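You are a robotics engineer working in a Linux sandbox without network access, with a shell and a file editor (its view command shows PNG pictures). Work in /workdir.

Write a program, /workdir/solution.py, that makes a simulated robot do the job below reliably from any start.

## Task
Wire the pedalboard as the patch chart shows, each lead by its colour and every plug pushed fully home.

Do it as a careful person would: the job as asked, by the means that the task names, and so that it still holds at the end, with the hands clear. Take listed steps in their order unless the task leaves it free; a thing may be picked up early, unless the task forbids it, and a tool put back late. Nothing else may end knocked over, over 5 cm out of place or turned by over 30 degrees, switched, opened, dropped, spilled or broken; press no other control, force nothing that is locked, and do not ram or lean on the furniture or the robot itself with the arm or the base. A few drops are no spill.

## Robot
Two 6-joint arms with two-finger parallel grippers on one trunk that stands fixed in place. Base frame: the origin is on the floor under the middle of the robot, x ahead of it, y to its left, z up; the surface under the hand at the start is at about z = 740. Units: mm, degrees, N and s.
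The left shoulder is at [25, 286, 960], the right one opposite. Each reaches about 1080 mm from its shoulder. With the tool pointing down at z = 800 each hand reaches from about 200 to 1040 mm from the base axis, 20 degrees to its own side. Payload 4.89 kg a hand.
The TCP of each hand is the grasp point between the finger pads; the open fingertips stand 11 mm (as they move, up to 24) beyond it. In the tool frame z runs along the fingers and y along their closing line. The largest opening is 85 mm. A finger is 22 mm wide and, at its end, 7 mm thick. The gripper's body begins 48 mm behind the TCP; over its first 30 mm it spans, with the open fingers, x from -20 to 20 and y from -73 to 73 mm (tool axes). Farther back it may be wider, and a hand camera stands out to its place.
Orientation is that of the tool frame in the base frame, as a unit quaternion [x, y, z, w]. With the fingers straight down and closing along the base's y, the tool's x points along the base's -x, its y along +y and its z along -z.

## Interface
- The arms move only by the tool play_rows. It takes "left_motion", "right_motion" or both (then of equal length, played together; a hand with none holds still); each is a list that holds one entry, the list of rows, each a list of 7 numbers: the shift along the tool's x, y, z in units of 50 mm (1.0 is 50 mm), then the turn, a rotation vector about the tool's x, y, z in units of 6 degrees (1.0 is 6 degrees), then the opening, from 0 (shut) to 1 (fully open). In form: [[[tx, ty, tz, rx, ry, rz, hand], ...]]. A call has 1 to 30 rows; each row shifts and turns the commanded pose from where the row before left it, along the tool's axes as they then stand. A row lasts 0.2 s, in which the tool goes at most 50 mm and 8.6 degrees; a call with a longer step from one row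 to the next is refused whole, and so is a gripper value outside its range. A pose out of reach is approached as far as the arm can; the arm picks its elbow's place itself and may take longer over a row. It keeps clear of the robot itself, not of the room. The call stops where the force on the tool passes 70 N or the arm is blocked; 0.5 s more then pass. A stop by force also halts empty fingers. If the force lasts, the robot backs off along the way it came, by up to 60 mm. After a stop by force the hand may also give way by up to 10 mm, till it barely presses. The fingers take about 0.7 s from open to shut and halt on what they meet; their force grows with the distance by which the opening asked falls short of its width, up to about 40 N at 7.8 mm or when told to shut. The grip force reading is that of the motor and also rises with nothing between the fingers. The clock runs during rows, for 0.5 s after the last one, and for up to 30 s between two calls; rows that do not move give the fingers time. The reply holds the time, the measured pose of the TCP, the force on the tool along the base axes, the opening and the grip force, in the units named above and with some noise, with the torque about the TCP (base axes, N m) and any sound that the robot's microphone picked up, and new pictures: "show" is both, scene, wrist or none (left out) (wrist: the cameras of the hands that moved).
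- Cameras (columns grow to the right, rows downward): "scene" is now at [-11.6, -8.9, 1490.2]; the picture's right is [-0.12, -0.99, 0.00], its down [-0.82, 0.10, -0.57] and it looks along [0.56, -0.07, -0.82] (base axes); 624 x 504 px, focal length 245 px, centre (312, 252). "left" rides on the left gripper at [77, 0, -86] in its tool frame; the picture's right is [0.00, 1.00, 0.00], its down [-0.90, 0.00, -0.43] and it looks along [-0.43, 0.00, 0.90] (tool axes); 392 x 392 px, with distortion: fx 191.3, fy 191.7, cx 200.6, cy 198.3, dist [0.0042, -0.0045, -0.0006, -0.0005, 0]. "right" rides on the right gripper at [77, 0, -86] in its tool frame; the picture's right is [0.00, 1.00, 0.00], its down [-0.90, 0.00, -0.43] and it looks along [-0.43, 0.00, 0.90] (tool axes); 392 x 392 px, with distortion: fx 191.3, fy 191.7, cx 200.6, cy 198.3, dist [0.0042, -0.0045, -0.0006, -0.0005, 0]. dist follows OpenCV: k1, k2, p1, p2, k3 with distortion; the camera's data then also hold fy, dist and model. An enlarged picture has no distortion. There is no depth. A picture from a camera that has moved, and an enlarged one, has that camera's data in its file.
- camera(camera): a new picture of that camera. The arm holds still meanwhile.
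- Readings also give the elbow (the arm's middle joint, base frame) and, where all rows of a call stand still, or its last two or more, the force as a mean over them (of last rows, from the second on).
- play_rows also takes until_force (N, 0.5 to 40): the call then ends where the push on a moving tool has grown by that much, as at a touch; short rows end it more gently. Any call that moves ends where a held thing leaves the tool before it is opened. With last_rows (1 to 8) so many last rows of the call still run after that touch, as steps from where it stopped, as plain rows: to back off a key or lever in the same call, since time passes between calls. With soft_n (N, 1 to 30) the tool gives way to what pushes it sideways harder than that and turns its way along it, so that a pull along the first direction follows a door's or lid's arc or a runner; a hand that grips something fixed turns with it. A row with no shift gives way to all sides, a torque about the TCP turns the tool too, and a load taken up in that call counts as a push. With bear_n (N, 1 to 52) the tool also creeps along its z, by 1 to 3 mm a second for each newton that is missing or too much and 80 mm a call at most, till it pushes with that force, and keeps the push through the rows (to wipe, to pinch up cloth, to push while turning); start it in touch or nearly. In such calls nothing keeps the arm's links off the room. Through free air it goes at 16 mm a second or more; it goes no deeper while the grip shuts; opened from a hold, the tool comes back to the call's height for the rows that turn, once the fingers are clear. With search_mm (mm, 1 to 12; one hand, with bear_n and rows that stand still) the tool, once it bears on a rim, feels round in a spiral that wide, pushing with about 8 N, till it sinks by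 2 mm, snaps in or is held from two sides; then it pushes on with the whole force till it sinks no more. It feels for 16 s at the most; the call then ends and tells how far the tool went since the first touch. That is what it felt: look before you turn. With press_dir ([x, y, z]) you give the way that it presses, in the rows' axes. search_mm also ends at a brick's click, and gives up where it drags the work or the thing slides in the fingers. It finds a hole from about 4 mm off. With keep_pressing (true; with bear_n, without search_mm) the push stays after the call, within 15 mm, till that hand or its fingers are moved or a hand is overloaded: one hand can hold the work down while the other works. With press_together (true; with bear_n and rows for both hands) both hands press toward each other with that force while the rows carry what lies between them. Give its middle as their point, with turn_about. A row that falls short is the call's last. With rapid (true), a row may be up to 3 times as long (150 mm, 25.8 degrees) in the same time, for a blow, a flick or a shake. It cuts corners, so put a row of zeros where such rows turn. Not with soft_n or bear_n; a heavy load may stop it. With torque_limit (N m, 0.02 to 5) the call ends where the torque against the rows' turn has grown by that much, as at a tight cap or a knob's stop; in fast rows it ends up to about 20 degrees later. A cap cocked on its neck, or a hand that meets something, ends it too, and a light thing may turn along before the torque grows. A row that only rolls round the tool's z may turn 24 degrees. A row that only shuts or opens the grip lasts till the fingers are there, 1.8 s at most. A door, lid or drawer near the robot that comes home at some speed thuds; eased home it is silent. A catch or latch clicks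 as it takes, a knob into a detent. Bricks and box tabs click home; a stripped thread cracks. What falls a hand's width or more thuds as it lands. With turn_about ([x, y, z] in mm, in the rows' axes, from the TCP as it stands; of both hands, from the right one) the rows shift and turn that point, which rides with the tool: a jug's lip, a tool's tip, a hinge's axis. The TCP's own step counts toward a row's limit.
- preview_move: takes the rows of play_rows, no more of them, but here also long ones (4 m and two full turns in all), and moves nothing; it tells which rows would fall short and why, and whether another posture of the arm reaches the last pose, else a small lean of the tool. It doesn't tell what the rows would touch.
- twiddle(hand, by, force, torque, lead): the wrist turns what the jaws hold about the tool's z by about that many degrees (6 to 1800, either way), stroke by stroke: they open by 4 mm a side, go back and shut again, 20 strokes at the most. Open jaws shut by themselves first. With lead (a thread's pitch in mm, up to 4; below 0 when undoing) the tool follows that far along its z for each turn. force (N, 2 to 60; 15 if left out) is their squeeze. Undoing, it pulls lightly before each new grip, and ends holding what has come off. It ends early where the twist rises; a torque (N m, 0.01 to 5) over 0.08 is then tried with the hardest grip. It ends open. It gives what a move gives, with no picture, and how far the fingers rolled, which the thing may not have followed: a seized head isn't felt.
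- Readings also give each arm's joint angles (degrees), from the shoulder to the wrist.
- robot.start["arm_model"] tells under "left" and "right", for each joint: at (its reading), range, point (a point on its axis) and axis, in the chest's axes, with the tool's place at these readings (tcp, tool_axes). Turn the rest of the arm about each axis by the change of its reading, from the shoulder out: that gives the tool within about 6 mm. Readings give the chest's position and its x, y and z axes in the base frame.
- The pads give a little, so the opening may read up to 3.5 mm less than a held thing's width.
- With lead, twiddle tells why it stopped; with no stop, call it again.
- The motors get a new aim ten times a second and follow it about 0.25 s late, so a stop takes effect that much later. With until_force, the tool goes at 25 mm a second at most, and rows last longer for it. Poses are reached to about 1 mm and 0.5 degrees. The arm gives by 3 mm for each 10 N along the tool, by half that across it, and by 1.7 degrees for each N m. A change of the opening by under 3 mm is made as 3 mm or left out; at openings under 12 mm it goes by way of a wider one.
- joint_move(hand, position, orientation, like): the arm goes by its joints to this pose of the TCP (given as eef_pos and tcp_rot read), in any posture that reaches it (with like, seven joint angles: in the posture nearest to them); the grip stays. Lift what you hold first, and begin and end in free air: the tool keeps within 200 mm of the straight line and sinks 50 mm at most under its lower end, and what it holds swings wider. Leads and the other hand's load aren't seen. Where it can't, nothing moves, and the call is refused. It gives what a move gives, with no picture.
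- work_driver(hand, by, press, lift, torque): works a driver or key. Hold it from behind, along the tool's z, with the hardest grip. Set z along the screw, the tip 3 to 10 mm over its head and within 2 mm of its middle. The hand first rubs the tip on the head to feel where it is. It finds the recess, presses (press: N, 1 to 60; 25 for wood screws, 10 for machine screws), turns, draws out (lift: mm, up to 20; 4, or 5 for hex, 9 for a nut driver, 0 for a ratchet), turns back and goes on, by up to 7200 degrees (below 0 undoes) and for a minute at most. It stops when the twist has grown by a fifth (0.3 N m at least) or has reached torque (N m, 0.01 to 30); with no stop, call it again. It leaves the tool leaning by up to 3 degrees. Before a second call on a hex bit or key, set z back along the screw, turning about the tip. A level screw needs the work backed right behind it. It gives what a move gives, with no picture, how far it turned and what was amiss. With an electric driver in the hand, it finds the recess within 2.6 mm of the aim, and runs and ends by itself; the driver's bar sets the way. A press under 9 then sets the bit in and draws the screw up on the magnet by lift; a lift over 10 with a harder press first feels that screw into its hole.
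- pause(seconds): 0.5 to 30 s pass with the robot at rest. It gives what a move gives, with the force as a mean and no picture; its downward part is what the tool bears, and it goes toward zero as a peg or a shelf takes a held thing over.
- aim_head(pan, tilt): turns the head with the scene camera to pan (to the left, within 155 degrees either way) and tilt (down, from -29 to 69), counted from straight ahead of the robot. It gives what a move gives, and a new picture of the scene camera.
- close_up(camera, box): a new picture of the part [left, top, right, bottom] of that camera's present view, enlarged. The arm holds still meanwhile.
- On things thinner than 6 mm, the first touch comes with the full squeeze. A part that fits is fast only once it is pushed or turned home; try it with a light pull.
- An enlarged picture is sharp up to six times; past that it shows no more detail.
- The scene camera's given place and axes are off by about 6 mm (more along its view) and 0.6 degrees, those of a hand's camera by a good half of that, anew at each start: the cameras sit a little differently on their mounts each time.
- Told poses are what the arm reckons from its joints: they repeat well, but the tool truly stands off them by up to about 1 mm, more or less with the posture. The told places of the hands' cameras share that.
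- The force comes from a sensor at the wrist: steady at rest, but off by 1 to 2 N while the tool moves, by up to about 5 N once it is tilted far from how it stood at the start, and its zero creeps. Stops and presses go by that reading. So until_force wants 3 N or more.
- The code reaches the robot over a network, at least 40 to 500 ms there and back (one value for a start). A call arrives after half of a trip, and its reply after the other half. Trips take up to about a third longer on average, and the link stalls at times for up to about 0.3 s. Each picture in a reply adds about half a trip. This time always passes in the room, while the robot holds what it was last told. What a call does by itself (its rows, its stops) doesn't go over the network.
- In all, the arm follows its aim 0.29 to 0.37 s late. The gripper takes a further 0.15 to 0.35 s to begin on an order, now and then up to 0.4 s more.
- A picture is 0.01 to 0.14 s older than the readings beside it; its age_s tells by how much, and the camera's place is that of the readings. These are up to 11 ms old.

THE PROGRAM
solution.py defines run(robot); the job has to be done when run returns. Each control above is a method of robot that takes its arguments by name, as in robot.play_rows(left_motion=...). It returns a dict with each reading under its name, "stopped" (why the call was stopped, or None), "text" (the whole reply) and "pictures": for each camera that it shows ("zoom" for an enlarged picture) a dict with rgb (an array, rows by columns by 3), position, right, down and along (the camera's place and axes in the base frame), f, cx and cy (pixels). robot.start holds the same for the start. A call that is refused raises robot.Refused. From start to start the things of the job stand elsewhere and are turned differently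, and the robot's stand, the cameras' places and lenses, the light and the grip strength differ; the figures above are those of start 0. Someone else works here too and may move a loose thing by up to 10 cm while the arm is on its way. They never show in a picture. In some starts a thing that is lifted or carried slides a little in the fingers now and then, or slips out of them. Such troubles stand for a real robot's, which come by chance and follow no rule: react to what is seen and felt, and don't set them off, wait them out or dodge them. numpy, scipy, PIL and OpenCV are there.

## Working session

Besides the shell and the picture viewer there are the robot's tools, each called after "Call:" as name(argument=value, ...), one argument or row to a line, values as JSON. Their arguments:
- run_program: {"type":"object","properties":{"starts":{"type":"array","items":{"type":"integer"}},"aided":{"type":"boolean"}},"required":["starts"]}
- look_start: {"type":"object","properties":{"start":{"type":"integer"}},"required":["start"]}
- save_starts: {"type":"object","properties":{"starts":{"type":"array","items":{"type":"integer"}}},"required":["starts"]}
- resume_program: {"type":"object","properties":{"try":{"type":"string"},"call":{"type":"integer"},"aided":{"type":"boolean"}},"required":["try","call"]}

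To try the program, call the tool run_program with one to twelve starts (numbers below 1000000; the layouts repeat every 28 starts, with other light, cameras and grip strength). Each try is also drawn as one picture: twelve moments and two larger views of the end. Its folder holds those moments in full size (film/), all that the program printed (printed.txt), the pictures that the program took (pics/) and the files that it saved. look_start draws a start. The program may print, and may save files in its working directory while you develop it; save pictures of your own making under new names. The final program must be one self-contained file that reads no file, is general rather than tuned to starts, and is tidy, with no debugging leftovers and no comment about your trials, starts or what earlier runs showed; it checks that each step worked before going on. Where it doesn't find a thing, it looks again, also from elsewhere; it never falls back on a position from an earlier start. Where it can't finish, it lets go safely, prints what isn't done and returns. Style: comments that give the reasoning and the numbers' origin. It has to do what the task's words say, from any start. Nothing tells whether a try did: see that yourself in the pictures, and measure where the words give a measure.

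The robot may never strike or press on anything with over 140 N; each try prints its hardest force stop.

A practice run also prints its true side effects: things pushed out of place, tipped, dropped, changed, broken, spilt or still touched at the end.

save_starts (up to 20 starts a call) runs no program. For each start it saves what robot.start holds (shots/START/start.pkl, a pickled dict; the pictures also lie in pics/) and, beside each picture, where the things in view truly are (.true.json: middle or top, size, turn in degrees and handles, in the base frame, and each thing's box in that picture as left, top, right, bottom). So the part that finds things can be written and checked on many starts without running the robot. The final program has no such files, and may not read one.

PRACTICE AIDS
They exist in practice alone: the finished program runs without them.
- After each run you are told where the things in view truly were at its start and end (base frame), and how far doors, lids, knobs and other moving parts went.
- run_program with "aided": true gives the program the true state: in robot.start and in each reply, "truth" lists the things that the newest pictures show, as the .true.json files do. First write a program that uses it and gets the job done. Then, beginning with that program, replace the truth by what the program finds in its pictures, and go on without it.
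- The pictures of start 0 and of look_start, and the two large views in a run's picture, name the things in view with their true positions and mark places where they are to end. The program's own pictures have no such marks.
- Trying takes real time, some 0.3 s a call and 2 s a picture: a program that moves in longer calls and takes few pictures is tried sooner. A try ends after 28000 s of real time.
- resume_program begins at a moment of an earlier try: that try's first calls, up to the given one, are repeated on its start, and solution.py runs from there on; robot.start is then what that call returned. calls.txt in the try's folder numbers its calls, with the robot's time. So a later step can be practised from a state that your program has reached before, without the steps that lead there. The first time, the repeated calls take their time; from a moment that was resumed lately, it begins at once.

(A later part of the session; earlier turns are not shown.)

Call:
run_program(
  starts=[200,201,202,203,204,205,206,207,208,209,210,211],
  aided=false,
)

```text
start 200: the program ran to its end; ended at 668 s after 246 calls; force stops 0; side effects: none; picture: runs/021_start200/film.png
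truly, at the start (base frame, mm): red patch lead middle [582.0, -85.0, 743.0]; red patch plug middle [632.0, 25.0, 747.0], turned -36.0 degrees; red patch plug middle [671.0, -3.0, 747.0], turned -36.0 degrees; yellow patch lead middle [752.0, -179.0, 743.0]; yellow patch plug middle [813.0, -74.0, 747.0], turned -42.0 degrees; yellow patch plug middle [849.0, -106.0, 747.0], turned -42.0 degrees; blue patch lead middle [543.0, -2.0, 743.0]; blue patch plug middle [586.0, 111.0, 747.0], turned -32.0 degrees; blue patch plug middle [627.0, 86.0, 747.0], turned -32.0 degrees; white patch lead middle [817.0, -296.0, 743.0]; white patch plug middle [848.0, -178.0, 747.0], turned -26.0 degrees; white patch plug middle [891.0, -200.0, 747.0], turned -26.0 degrees; orange patch lead middle [684.0, -128.0, 743.0]; orange patch plug middle [749.0, -25.0, 747.0], turned -44.0 degrees; orange patch plug middle [783.0, -58.0, 747.0], turned -44.0 degrees; pedalboard middle [844.0, 82.0, 780.0], turned -46.0 degrees
truly, at the end (base frame, mm): red patch lead middle [702.0, -31.0, 764.0]; red patch plug middle [712.0, 112.0, 784.0], turned -45.0 degrees; red patch plug middle [845.0, -23.0, 784.0], turned -46.0 degrees; yellow patch lead middle [807.0, -151.0, 763.0]; yellow patch plug middle [872.0, -51.0, 784.0], turned -45.0 degrees; yellow patch plug middle [912.0, -91.0, 784.0], turned -46.0 degrees; blue patch lead middle [780.0, -89.0, 778.0]; blue patch plug middle [938.0, -118.0, 784.0], turned -46.0 degrees; blue patch plug middle [778.0, 44.0, 784.0], turned -46.0 degrees; white patch lead middle [663.0, 25.0, 779.0]; white patch plug middle [805.0, 17.0, 784.0], turned -45.0 degrees; white patch plug middle [645.0, 180.0, 784.0], turned -45.0 degrees; orange patch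 lead middle [663.0, 19.0, 781.0]; orange patch plug middle [672.0, 152.0, 784.0], turned -45.0 degrees; orange patch plug middle [738.0, 85.0, 784.0], turned -45.0 degrees; pedalboard middle [845.0, 83.0, 780.0], turned -45.0 degrees
All leads are plugged as the chart shows, and seen fully home.

start 201: the program ran to its end; ended at 773 s after 264 calls; force stops 0; side effects: none; picture: runs/021_start201/film.png
truly, at the start (base frame, mm): red patch lead middle [543.0, -48.0, 743.0]; red patch plug middle [602.0, 59.0, 747.0], turned -40.0 degrees; red patch plug middle [639.0, 28.0, 747.0], turned -40.0 degrees; yellow patch lead middle [653.0, -222.0, 743.0]; yellow patch plug middle [702.0, -111.0, 747.0], turned -35.0 degrees; yellow patch plug middle [741.0, -139.0, 747.0], turned -35.0 degrees; blue patch lead middle [399.0, 94.0, 743.0]; blue patch plug middle [506.0, 151.0, 747.0], turned -73.0 degrees; blue patch plug middle [520.0, 105.0, 747.0], turned -73.0 degrees; white patch lead middle [728.0, -315.0, 743.0]; white patch plug middle [751.0, -195.0, 747.0], turned -22.0 degrees; white patch plug middle [795.0, -214.0, 747.0], turned -22.0 degrees; orange patch lead middle [597.0, -154.0, 743.0]; orange patch plug middle [643.0, -42.0, 747.0], turned -34.0 degrees; orange patch plug middle [683.0, -69.0, 747.0], turned -34.0 degrees; pointer knob middle [848.0, -437.0, 748.0], turned -15.0 degrees
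truly, at the end (base frame, mm): red patch lead middle [653.0, -46.0, 761.0]; red patch plug middle [663.0, 96.0, 784.0], turned -46.0 degrees; red patch plug middle [796.0, -41.0, 784.0], turned -46.0 degrees; yellow patch lead middle [740.0, -113.0, 784.0]; yellow patch plug middle [822.0, -68.0, 784.0], turned -46.0 degrees; yellow patch plug middle [862.0, -109.0, 784.0], turned -47.0 degrees; blue patch lead middle [735.0, -113.0, 787.0]; blue patch plug middle [888.0, -136.0, 784.0], turned -46.0 degrees; blue patch plug middle [729.0, 28.0, 784.0], turned -46.0 degrees; white patch lead middle [626.0, 4.0, 783.0]; white patch plug middle [756.0, 0.0, 784.0], turned -45.0 degrees; white patch plug middle [597.0, 164.0, 784.0], turned -45.0 degrees; orange patch lead middle [572.0, 24.0, 763.0]; orange patch plug middle [624.0, 137.0, 784.0], turned -46.0 degrees; orange patch plug middle [690.0, 68.0, 784.0], turned -46.0 degrees; pedalboard middle [796.0, 66.0, 780.0], turned -46.0 degrees
All leads are plugged as the chart shows, and seen fully home.

start 202: the program ran to its end; ended at 1298 s after 454 calls; force stops 0; side effects: none; picture: runs/021_start202/film.png
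truly, at the start (base frame, mm): red patch lead middle [544.0, -99.0, 744.0]; red patch plug middle [606.0, -1.0, 747.0], turned -46.0 degrees; red patch plug middle [647.0, -25.0, 747.0], turned -44.0 degrees; yellow patch lead middle [689.0, -217.0, 744.0]; yellow patch plug middle [769.0, -124.0, 747.0], turned -50.0 degrees; yellow patch plug middle [797.0, -165.0, 747.0], turned -52.0 degrees; blue patch lead middle [512.0, -48.0, 744.0]; blue patch plug middle [558.0, 71.0, 747.0], turned -32.0 degrees; blue patch plug middle [589.0, 36.0, 747.0], turned -29.0 degrees; white patch lead middle [788.0, -306.0, 743.0]; white patch plug middle [839.0, -196.0, 747.0], turned -36.0 degrees; white patch plug middle [878.0, -224.0, 747.0], turned -36.0 degrees; orange patch lead middle [645.0, -191.0, 744.0]; orange patch plug middle [676.0, -74.0, 747.0], turned -27.0 degrees; orange patch plug middle [720.0, -96.0, 747.0], turned -27.0 degrees; pedalboard middle [814.0, 51.0, 780.0], turned -43.0 degrees
truly, at the end (base frame, mm): red patch lead middle [693.0, -70.0, 767.0]; red patch plug middle [682.0, 76.0, 784.0], turned -42.0 degrees; red patch plug middle [821.0, -53.0, 784.0], turned -43.0 degrees; yellow patch lead middle [790.0, -183.0, 763.0]; yellow patch plug middle [849.0, -79.0, 784.0], turned -43.0 degrees; yellow patch plug middle [891.0, -118.0, 784.0], turned -43.0 degrees; blue patch lead middle [756.0, -103.0, 777.0]; blue patch plug middle [751.0, 12.0, 784.0], turned -43.0 degrees; blue patch plug middle [919.0, -143.0, 784.0], turned -43.0 degrees; white patch lead middle [655.0, -5.0, 774.0]; white patch plug middle [779.0, -14.0, 784.0], turned -43.0 degrees; white patch plug middle [612.0, 140.0, 784.0], turned -42.0 degrees; orange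 patch lead middle [625.0, -17.0, 778.0]; orange patch plug middle [640.0, 115.0, 784.0], turned -43.0 degrees; orange patch plug middle [710.0, 50.0, 784.0], turned -42.0 degrees; pedalboard middle [817.0, 54.0, 780.0], turned -43.0 degrees
Setback: stopped beside the plug.
Setback: stopped beside the plug.
Setback: stopped beside the plug.
Setback: stopped beside the plug.
Setback: stopped beside the plug.
All leads are plugged as the chart shows, and seen fully home.

start 203: the program ran to its end; ended at 716 s after 244 calls; force stops 0; side effects: none; picture: runs/021_start203/film.png
truly, at the start (base frame, mm): red patch lead middle [587.0, -84.0, 744.0]; red patch plug middle [631.0, 27.0, 747.0], turned -32.0 degrees; red patch plug middle [661.0, 13.0, 747.0], turned -30.0 degrees; yellow patch lead middle [727.0, -170.0, 743.0]; yellow patch plug middle [815.0, -86.0, 747.0], turned -58.0 degrees; yellow patch plug middle [841.0, -127.0, 747.0], turned -58.0 degrees; blue patch lead middle [454.0, 47.0, 743.0]; blue patch plug middle [555.0, 115.0, 747.0], turned -68.0 degrees; blue patch plug middle [574.0, 70.0, 747.0], turned -68.0 degrees; white patch lead middle [780.0, -255.0, 743.0]; white patch plug middle [880.0, -185.0, 747.0], turned -66.0 degrees; white patch plug middle [899.0, -229.0, 747.0], turned -66.0 degrees; orange patch lead middle [631.0, -112.0, 744.0]; orange patch plug middle [721.0, -30.0, 747.0], turned -56.0 degrees; orange patch plug middle [745.0, -71.0, 747.0], turned -59.0 degrees; power valve middle [970.0, -388.0, 790.0], turned -60.0 degrees
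truly, at the end (base frame, mm): red patch lead middle [730.0, -52.0, 772.0]; red patch plug middle [729.0, 87.0, 784.0], turned 138.0 degrees; red patch plug middle [867.0, -43.0, 784.0], turned 137.0 degrees; yellow patch lead middle [837.0, -174.0, 763.0]; yellow patch plug middle [895.0, -69.0, 784.0], turned -43.0 degrees; yellow patch plug middle [937.0, -108.0, 784.0], turned -43.0 degrees; blue patch lead middle [820.0, -120.0, 782.0]; blue patch plug middle [965.0, -134.0, 784.0], turned -43.0 degrees; blue patch plug middle [798.0, 22.0, 784.0], turned -43.0 degrees; white patch lead middle [683.0, 9.0, 780.0]; white patch plug middle [826.0, -4.0, 784.0], turned -43.0 degrees; white patch plug middle [660.0, 152.0, 784.0], turned -43.0 degrees; orange patch lead middle [645.0, 8.0, 762.0]; orange patch plug middle [687.0, 126.0, 784.0], turned -43.0 degrees; orange patch plug middle [757.0, 61.0, 784.0], turned -43.0 degrees; pedalboard middle [863.0, 64.0, 780.0], turned -43.0 degrees
All leads are plugged as the chart shows, and seen fully home.

start 204: the program ran to its end; ended at 483 s after 192 calls; force stops 0; side effects: pb board was pushed out of place; pb orange lead is still touched; picture: runs/021_start204/film.png
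truly, at the start (base frame, mm): red patch lead middle [633.0, 77.0, 743.0]; red patch plug middle [701.0, 177.0, 747.0], turned -46.0 degrees; red patch plug middle [735.0, 143.0, 747.0], turned -46.0 degrees; yellow patch lead middle [729.0, -83.0, 743.0]; yellow patch plug middle [812.0, 6.0, 747.0], turned -54.0 degrees; yellow patch plug middle [840.0, -33.0, 747.0], turned -54.0 degrees; blue patch lead middle [510.0, 136.0, 743.0]; blue patch plug middle [591.0, 227.0, 747.0], turned -53.0 degrees; blue patch plug middle [620.0, 188.0, 747.0], turned -53.0 degrees; white patch lead middle [851.0, -185.0, 743.0]; white patch plug middle [899.0, -74.0, 747.0], turned -35.0 degrees; white patch plug middle [938.0, -101.0, 747.0], turned -35.0 degrees; orange patch lead middle [684.0, -21.0, 743.0]; orange patch plug middle [748.0, 82.0, 747.0], turned -43.0 degrees; orange patch plug middle [783.0, 49.0, 747.0], turned -43.0 degrees; pedalboard middle [864.0, 213.0, 780.0], turned -46.0 degrees
truly, at the end (base frame, mm): red patch lead middle [731.0, 108.0, 820.0]; red patch plug middle [741.0, 251.0, 818.0], turned -43.0 degrees; red patch plug middle [874.0, 115.0, 818.0], turned -46.0 degrees; yellow patch lead middle [836.0, -14.0, 819.0]; yellow patch plug middle [900.0, 88.0, 818.0], turned -46.0 degrees; yellow patch plug middle [940.0, 47.0, 818.0], turned -48.0 degrees; blue patch lead middle [510.0, 136.0, 743.0]; blue patch plug middle [591.0, 227.0, 747.0], turned -53.0 degrees; blue patch plug middle [620.0, 188.0, 747.0], turned -53.0 degrees; white patch lead middle [851.0, -185.0, 743.0]; orange patch lead middle [707.0, 255.0, 905.0]; orange patch plug middle [701.0, 292.0, 819.0], turned -45.0 degrees; orange patch plug middle [768.0,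 224.0, 819.0], turned -48.0 degrees; pedalboard middle [872.0, 220.0, 796.0], turned -46.0 degrees; patch chart middle [1028.0, 329.0, 963.0], turned -46.0 degrees
Setback: the hand caught on something.
Setback: the hand caught on something.
Setback: the hand caught on something.
Setback: the hand caught on something.
Not done: the hand caught on something. Plugs left out: blue, blue, white, white.

start 205: the program ran to its end; ended at 1068 s after 362 calls; force stops 0; side effects: none; picture: runs/021_start205/film.png
truly, at the start (base frame, mm): red patch lead middle [509.0, -100.0, 743.0]; red patch plug middle [555.0, 12.0, 747.0], turned -33.0 degrees; red patch plug middle [595.0, -14.0, 747.0], turned -33.0 degrees; yellow patch lead middle [634.0, -220.0, 744.0]; yellow patch plug middle [709.0, -123.0, 747.0], turned -46.0 degrees; yellow patch plug middle [739.0, -160.0, 747.0], turned -52.0 degrees; blue patch lead middle [406.0, -29.0, 743.0]; blue patch plug middle [481.0, 65.0, 747.0], turned -50.0 degrees; blue patch plug middle [512.0, 29.0, 747.0], turned -50.0 degrees; white patch lead middle [664.0, -301.0, 743.0]; white patch plug middle [752.0, -217.0, 747.0], turned -57.0 degrees; white patch plug middle [778.0, -257.0, 747.0], turned -57.0 degrees; orange patch lead middle [597.0, -188.0, 744.0]; orange patch plug middle [630.0, -74.0, 747.0], turned -26.0 degrees; orange patch plug middle [656.0, -84.0, 747.0], turned -22.0 degrees; pedalboard middle [734.0, 55.0, 780.0], turned -43.0 degrees
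truly, at the end (base frame, mm): red patch lead middle [599.0, -67.0, 762.0]; red patch plug middle [600.0, 77.0, 784.0], turned -42.0 degrees; red patch plug middle [740.0, -51.0, 784.0], turned -43.0 degrees; yellow patch lead middle [691.0, -101.0, 775.0]; yellow patch plug middle [768.0, -77.0, 784.0], turned -42.0 degrees; yellow patch plug middle [809.0, -116.0, 784.0], turned -43.0 degrees; blue patch lead middle [693.0, -129.0, 776.0]; blue patch plug middle [837.0, -141.0, 784.0], turned -43.0 degrees; blue patch plug middle [670.0, 13.0, 784.0], turned -42.0 degrees; white patch lead middle [553.0, -6.0, 781.0]; white patch plug middle [698.0, -13.0, 784.0], turned -43.0 degrees; white patch plug middle [530.0, 142.0, 784.0], turned -43.0 degrees; orange patch lead middle [579.0, -8.0, 773.0]; orange patch plug middle [558.0, 115.0, 784.0], turned -43.0 degrees; orange patch plug middle [628.0, 51.0, 784.0], turned 137.0 degrees; pedalboard middle [735.0, 55.0, 780.0], turned -43.0 degrees
Setback: the fingers missed the cable.
Setback: stopped with the plug in hand.
Setback: stopped with the plug in hand.
All leads are plugged as the chart shows, and seen fully home.

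start 206: the program ran to its end; ended at 784 s after 260 calls; force stops 0; side effects: none; picture: runs/021_start206/film.png
truly, at the start (base frame, mm): red patch lead middle [610.0, 16.0, 743.0]; red patch plug middle [686.0, 112.0, 747.0], turned -50.0 degrees; red patch plug middle [717.0, 75.0, 747.0], turned -50.0 degrees; yellow patch lead middle [865.0, -197.0, 748.0]; yellow patch plug middle [826.0, -85.0, 747.0], turned 10.0 degrees; yellow patch plug middle [860.0, -75.0, 747.0], turned 9.0 degrees; blue patch lead middle [512.0, 42.0, 743.0]; blue patch plug middle [590.0, 135.0, 747.0], turned -52.0 degrees; blue patch plug middle [620.0, 97.0, 747.0], turned -52.0 degrees; white patch lead middle [806.0, -151.0, 743.0]; white patch plug middle [932.0, -131.0, 747.0], turned -89.0 degrees; white patch plug middle [916.0, -180.0, 747.0], turned -86.0 degrees; orange patch lead middle [709.0, -69.0, 743.0]; orange patch plug middle [778.0, 31.0, 747.0], turned -46.0 degrees; orange patch plug middle [811.0, -3.0, 747.0], turned -46.0 degrees
truly, at the end (base frame, mm): red patch lead middle [715.0, 37.0, 764.0]; red patch plug middle [729.0, 180.0, 784.0], turned -47.0 degrees; red patch plug middle [858.0, 40.0, 784.0], turned -48.0 degrees; yellow patch lead middle [816.0, -86.0, 763.0]; yellow patch plug middle [884.0, 12.0, 784.0], turned -47.0 degrees; yellow patch plug middle [922.0, -30.0, 784.0], turned -48.0 degrees; blue patch lead middle [792.0, -24.0, 778.0]; blue patch plug middle [948.0, -57.0, 784.0], turned -48.0 degrees; blue patch plug middle [794.0, 110.0, 784.0], turned -48.0 degrees; white patch lead middle [678.0, 94.0, 779.0]; white patch plug middle [819.0, 82.0, 784.0], turned -47.0 degrees; white patch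 plug middle [665.0, 250.0, 784.0], turned -47.0 degrees; orange patch lead middle [679.0, 89.0, 780.0]; orange patch plug middle [691.0, 222.0, 784.0], turned -47.0 degrees; orange patch plug middle [755.0, 152.0, 784.0], turned -47.0 degrees; pedalboard middle [862.0, 147.0, 780.0], turned -47.0 degrees
All leads are plugged as the chart shows, and seen fully home.

start 207: the program ran to its end; ended at 909 s after 284 calls; force stops 0; side effects: none; picture: runs/021_start207/film.png
truly, at the start (base frame, mm): red patch lead middle [557.0, -135.0, 743.0]; red patch plug middle [630.0, -37.0, 747.0], turned -48.0 degrees; red patch plug middle [662.0, -73.0, 747.0], turned -48.0 degrees; yellow patch lead middle [720.0, -313.0, 745.0]; yellow patch plug middle [767.0, -203.0, 747.0], turned -37.0 degrees; yellow patch plug middle [808.0, -228.0, 747.0], turned -35.0 degrees; blue patch lead middle [416.0, -89.0, 743.0]; blue patch plug middle [522.0, -30.0, 747.0], turned -72.0 degrees; blue patch plug middle [537.0, -76.0, 747.0], turned -72.0 degrees; white patch lead middle [743.0, -323.0, 745.0]; white patch plug middle [848.0, -263.0, 747.0], turned -70.0 degrees; white patch plug middle [862.0, -302.0, 747.0], turned -71.0 degrees; orange patch lead middle [658.0, -242.0, 743.0]; orange patch plug middle [703.0, -130.0, 747.0], turned -33.0 degrees; orange patch plug middle [743.0, -156.0, 747.0], turned -33.0 degrees; pedalboard middle [815.0, -29.0, 780.0], turned -47.0 degrees
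truly, at the end (base frame, mm): red patch lead middle [670.0, -138.0, 761.0]; red patch plug middle [683.0, 4.0, 784.0], turned -47.0 degrees; red patch plug middle [812.0, -135.0, 784.0], turned -47.0 degrees; yellow patch lead middle [771.0, -262.0, 763.0]; yellow patch plug middle [838.0, -163.0, 784.0], turned -47.0 degrees; yellow patch plug middle [877.0, -205.0, 784.0], turned -47.0 degrees; blue patch lead middle [761.0, -206.0, 779.0]; blue patch plug middle [903.0, -232.0, 784.0], turned -47.0 degrees; blue patch plug middle [748.0, -65.0, 784.0], turned -47.0 degrees; white patch lead middle [631.0, -72.0, 780.0]; white patch plug middle [773.0, -93.0, 784.0], turned -47.0 degrees; white patch plug middle [618.0, 74.0, 784.0], turned -47.0 degrees; orange patch lead middle [591.0, -66.0, 763.0]; orange patch plug middle [644.0, 46.0, 784.0], turned -47.0 degrees; orange patch plug middle [709.0, -24.0, 784.0], turned -47.0 degrees; pedalboard middle [815.0, -28.0, 780.0], turned -47.0 degrees
All leads are plugged as the chart shows, and seen fully home.

start 208: the program ran to its end; ended at 742 s after 268 calls; force stops 0; side effects: none; picture: runs/021_start208/film.png
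truly, at the start (base frame, mm): red patch lead middle [550.0, 10.0, 743.0]; red patch plug middle [635.0, 96.0, 747.0], turned -56.0 degrees; red patch plug middle [662.0, 56.0, 747.0], turned -56.0 degrees; yellow patch lead middle [719.0, -190.0, 745.0]; yellow patch plug middle [741.0, -71.0, 747.0], turned -21.0 degrees; yellow patch plug middle [783.0, -87.0, 747.0], turned -25.0 degrees; blue patch lead middle [532.0, 158.0, 743.0]; blue patch plug middle [577.0, 271.0, 747.0], turned -33.0 degrees; blue patch plug middle [617.0, 244.0, 747.0], turned -33.0 degrees; white patch lead middle [763.0, -204.0, 748.0]; white patch plug middle [876.0, -165.0, 747.0], turned 113.0 degrees; white patch plug middle [875.0, -224.0, 748.0], turned 73.0 degrees; orange patch lead middle [617.0, -73.0, 743.0]; orange patch plug middle [688.0, 25.0, 747.0], turned -47.0 degrees; orange patch plug middle [721.0, -10.0, 747.0], turned -47.0 degrees; patch chart middle [961.0, 253.0, 963.0], turned -45.0 degrees
truly, at the end (base frame, mm): red patch lead middle [704.0, -23.0, 763.0]; red patch plug middle [718.0, 118.0, 784.0], turned -47.0 degrees; red patch plug middle [847.0, -21.0, 784.0], turned -47.0 degrees; yellow patch lead middle [799.0, -62.0, 781.0]; yellow patch plug middle [873.0, -49.0, 784.0], turned -48.0 degrees; yellow patch plug middle [912.0, -90.0, 784.0], turned -48.0 degrees; blue patch lead middle [805.0, -83.0, 776.0]; blue patch plug middle [783.0, 48.0, 784.0], turned -47.0 degrees; blue patch plug middle [938.0, -118.0, 784.0], turned 133.0 degrees; white patch lead middle [704.0, 46.0, 777.0]; white patch plug middle [809.0, 21.0, 784.0], turned 133.0 degrees; white patch plug middle [653.0, 187.0, 784.0], turned 134.0 degrees; orange patch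 lead middle [629.0, 44.0, 762.0]; orange patch plug middle [679.0, 160.0, 784.0], turned -47.0 degrees; orange patch plug middle [744.0, 90.0, 784.0], turned -47.0 degrees; pedalboard middle [851.0, 86.0, 780.0], turned -47.0 degrees
All leads are plugged as the chart shows, and seen fully home.

start 209: the program ran to its end; ended at 675 s after 250 calls; force stops 0; side effects: none; picture: runs/021_start209/film.png
truly, at the start (base frame, mm): red patch lead middle [579.0, -81.0, 743.0]; red patch plug middle [659.0, 10.0, 747.0], turned -53.0 degrees; red patch plug middle [688.0, -28.0, 747.0], turned -53.0 degrees; yellow patch lead middle [704.0, -242.0, 743.0]; yellow patch plug middle [782.0, -149.0, 747.0], turned -52.0 degrees; yellow patch plug middle [812.0, -187.0, 747.0], turned -52.0 degrees; blue patch lead middle [492.0, -1.0, 743.0]; blue patch plug middle [565.0, 96.0, 747.0], turned -48.0 degrees; blue patch plug middle [597.0, 60.0, 747.0], turned -48.0 degrees; white patch lead middle [752.0, -320.0, 743.0]; white patch plug middle [843.0, -238.0, 747.0], turned -59.0 degrees; white patch plug middle [867.0, -280.0, 747.0], turned -59.0 degrees; orange patch lead middle [643.0, -132.0, 743.0]; orange patch plug middle [732.0, -49.0, 747.0], turned -59.0 degrees; orange patch plug middle [757.0, -90.0, 747.0], turned -59.0 degrees; pedalboard middle [828.0, 36.0, 780.0], turned -44.0 degrees
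truly, at the end (base frame, mm): red patch lead middle [688.0, -80.0, 761.0]; red patch plug middle [694.0, 62.0, 784.0], turned -44.0 degrees; red patch plug middle [830.0, -71.0, 784.0], turned -45.0 degrees; yellow patch lead middle [797.0, -201.0, 763.0]; yellow patch plug middle [857.0, -97.0, 784.0], turned -44.0 degrees; yellow patch plug middle [898.0, -137.0, 784.0], turned -44.0 degrees; blue patch lead middle [783.0, -146.0, 777.0]; blue patch plug middle [925.0, -163.0, 784.0], turned -45.0 degrees; blue patch plug middle [762.0, -4.0, 784.0], turned -44.0 degrees; white patch lead middle [645.0, -17.0, 780.0]; white patch plug middle [789.0, -31.0, 784.0], turned -45.0 degrees; white patch plug middle [626.0, 129.0, 784.0], turned -44.0 degrees; orange patch lead middle [607.0, -14.0, 763.0]; orange patch plug middle [654.0, 102.0, 784.0], turned -44.0 degrees; orange patch plug middle [722.0, 36.0, 784.0], turned -44.0 degrees; pedalboard middle [828.0, 36.0, 780.0], turned -44.0 degrees
All leads are plugged as the chart shows, and seen fully home.

start 210: the program ran to its end; ended at 924 s after 273 calls; force stops 0; side effects: none; picture: runs/021_start210/film.png
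truly, at the start (base frame, mm): red patch lead middle [505.0, -7.0, 743.0]; red patch plug middle [594.0, 75.0, 747.0], turned -59.0 degrees; red patch plug middle [619.0, 34.0, 747.0], turned -59.0 degrees; yellow patch lead middle [686.0, -168.0, 743.0]; yellow patch plug middle [752.0, -66.0, 747.0], turned -45.0 degrees; yellow patch plug middle [786.0, -100.0, 747.0], turned -45.0 degrees; blue patch lead middle [427.0, 57.0, 743.0]; blue patch plug middle [499.0, 155.0, 747.0], turned -48.0 degrees; blue patch plug middle [531.0, 119.0, 747.0], turned -48.0 degrees; white patch lead middle [734.0, -229.0, 743.0]; white patch plug middle [803.0, -130.0, 747.0], turned -46.0 degrees; white patch plug middle [836.0, -164.0, 747.0], turned -46.0 degrees; orange patch lead middle [560.0, -114.0, 743.0]; orange patch plug middle [632.0, -16.0, 747.0], turned -47.0 degrees; orange patch plug middle [664.0, -51.0, 747.0], turned -47.0 degrees; pointer knob middle [848.0, -437.0, 748.0], turned -15.0 degrees
truly, at the end (base frame, mm): red patch lead middle [659.0, -49.0, 763.0]; red patch plug middle [667.0, 92.0, 784.0], turned -44.0 degrees; red patch plug middle [803.0, -41.0, 784.0], turned -45.0 degrees; yellow patch lead middle [748.0, -114.0, 783.0]; yellow patch plug middle [830.0, -68.0, 784.0], turned -45.0 degrees; yellow patch plug middle [870.0, -108.0, 784.0], turned -45.0 degrees; blue patch lead middle [743.0, -115.0, 786.0]; blue patch plug middle [898.0, -134.0, 784.0], turned -45.0 degrees; blue patch plug middle [735.0, 25.0, 784.0], turned -44.0 degrees; white patch lead middle [632.0, -1.0, 782.0]; white patch plug middle [762.0, -1.0, 784.0], turned -44.0 degrees; white patch plug middle [600.0, 158.0, 784.0], turned -44.0 degrees; orange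 patch lead middle [583.0, 13.0, 762.0]; orange patch plug middle [627.0, 132.0, 784.0], turned -44.0 degrees; orange patch plug middle [694.0, 65.0, 784.0], turned -44.0 degrees; pedalboard middle [801.0, 66.0, 780.0], turned -44.0 degrees
All leads are plugged as the chart shows, and seen fully home.

start 211: the program ran to its end; ended at 757 s after 279 calls; force stops 0; side effects: none; picture: runs/021_start211/film.png
truly, at the start (base frame, mm): red patch lead middle [579.0, -105.0, 743.0]; red patch plug middle [608.0, 13.0, 747.0], turned -25.0 degrees; red patch plug middle [651.0, -8.0, 747.0], turned -25.0 degrees; yellow patch lead middle [704.0, -194.0, 743.0]; yellow patch plug middle [779.0, -97.0, 747.0], turned -49.0 degrees; yellow patch plug middle [810.0, -134.0, 747.0], turned -49.0 degrees; blue patch lead middle [447.0, -8.0, 743.0]; blue patch plug middle [528.0, 83.0, 747.0], turned -53.0 degrees; blue patch plug middle [557.0, 44.0, 747.0], turned -53.0 degrees; white patch lead middle [963.0, -273.0, 743.0]; orange patch lead middle [648.0, -138.0, 743.0]; orange patch plug middle [709.0, -33.0, 747.0], turned -42.0 degrees; orange patch plug middle [745.0, -65.0, 747.0], turned -42.0 degrees; power valve middle [935.0, -423.0, 790.0], turned -60.0 degrees; pointer knob middle [883.0, -473.0, 748.0], turned -15.0 degrees; pedalboard middle [809.0, 61.0, 780.0], turned -46.0 degrees
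truly, at the end (base frame, mm): red patch lead middle [666.0, -52.0, 761.0]; red patch plug middle [676.0, 91.0, 784.0], turned -46.0 degrees; red patch plug middle [808.0, -46.0, 784.0], turned -46.0 degrees; yellow patch lead middle [770.0, -173.0, 763.0]; yellow patch plug middle [835.0, -73.0, 784.0], turned -46.0 degrees; yellow patch plug middle [874.0, -114.0, 784.0], turned -46.0 degrees; blue patch lead middle [758.0, -117.0, 780.0]; blue patch plug middle [901.0, -141.0, 784.0], turned -46.0 degrees; blue patch plug middle [742.0, 23.0, 784.0], turned -46.0 degrees; white patch lead middle [624.0, 11.0, 779.0]; white patch plug middle [769.0, -5.0, 784.0], turned -46.0 degrees; white patch plug middle [610.0, 159.0, 784.0], turned -46.0 degrees; orange patch lead middle [586.0, 17.0, 764.0]; orange patch plug middle [636.0, 132.0, 784.0], turned -46.0 degrees; orange patch plug middle [702.0, 64.0, 784.0], turned -46.0 degrees; pedalboard middle [809.0, 61.0, 780.0], turned -46.0 degrees
All leads are plugged as the chart shows, and seen fully home.
```

```bash
cd /workdir; ls runs/021_start204; cat runs/021_start204/printed.txt; wc -l dev/parts/* solution.py; tail -70 runs/021_start204/calls.txt | cut -c1-200
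```

```text
calls.txt
film
film.png
pics
printed.txt
solution.py
Setback: the hand caught on something.
Setback: the hand caught on something.
Setback: the hand caught on something.
Setback: the hand caught on something.
Not done: the hand caught on something. Plugs left out: blue, blue, white, white.
    16 dev/parts/00_head.py
   242 dev/parts/10_arm.py
   190 dev/parts/20_board.py
    68 dev/parts/30_chart.py
   150 dev/parts/40_leads.py
    58 dev/parts/45_close.py
    98 dev/parts/50_grasp.py
   682 dev/parts/60_job.py
  1490 solution.py
  2994 total
123 322.9 s close_up
124 330.5 s play_rows
125 330.7 s close_up
126 334.2 s play_rows
127 337.9 s play_rows
128 339.3 s play_rows
129 341.8 s play_rows
130 343.1 s play_rows
131 343.3 s close_up
132 352.0 s play_rows
133 354.6 s play_rows
134 354.7 s close_up
135 355.9 s play_rows
136 359.6 s play_rows
137 360.6 s play_rows
138 364.1 s play_rows
139 365.3 s play_rows
140 366.6 s play_rows
141 370.7 s play_rows
142 372.2 s play_rows
143 380.3 s play_rows
144 380.5 s close_up
145 387.2 s play_rows
146 387.4 s close_up
147 391.0 s play_rows
148 395.5 s play_rows
149 396.8 s play_rows
150 399.4 s play_rows
151 400.9 s play_rows
152 401.2 s close_up
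153 409.3 s play_rows
154 411.8 s play_rows
155 411.9 s close_up
156 413.1 s play_rows
157 416.8 s play_rows
158 417.8 s play_rows
159 421.1 s play_rows
160 422.0 s play_rows
161 423.8 s play_rows
162 426.3 s play_rows
163 427.9 s play_rows
164 429.3 s play_rows
165 430.6 s play_rows
166 431.8 s play_rows
167 433.1 s play_rows
168 435.7 s play_rows
169 437.0 s play_rows
170 438.6 s play_rows
171 441.4 s play_rows
172 443.7 s play_rows
173 444.9 s play_rows
174 446.6 s play_rows
175 448.1 s play_rows
176 449.7 s play_rows
177 451.2 s play_rows
178 452.8 s play_rows
179 458.5 s play_rows
180 459.8 s play_rows
181 460.7 s play_rows
182 463.0 s play_rows
183 468.7 s play_rows
184 470.0 s play_rows
185 471.1 s play_rows
186 473.4 s play_rows
187 474.6 s play_rows
188 476.3 s play_rows
189 478.5 s play_rows
190 479.7 s play_rows
191 480.7 s play_rows
192 483.0 s play_rows
```

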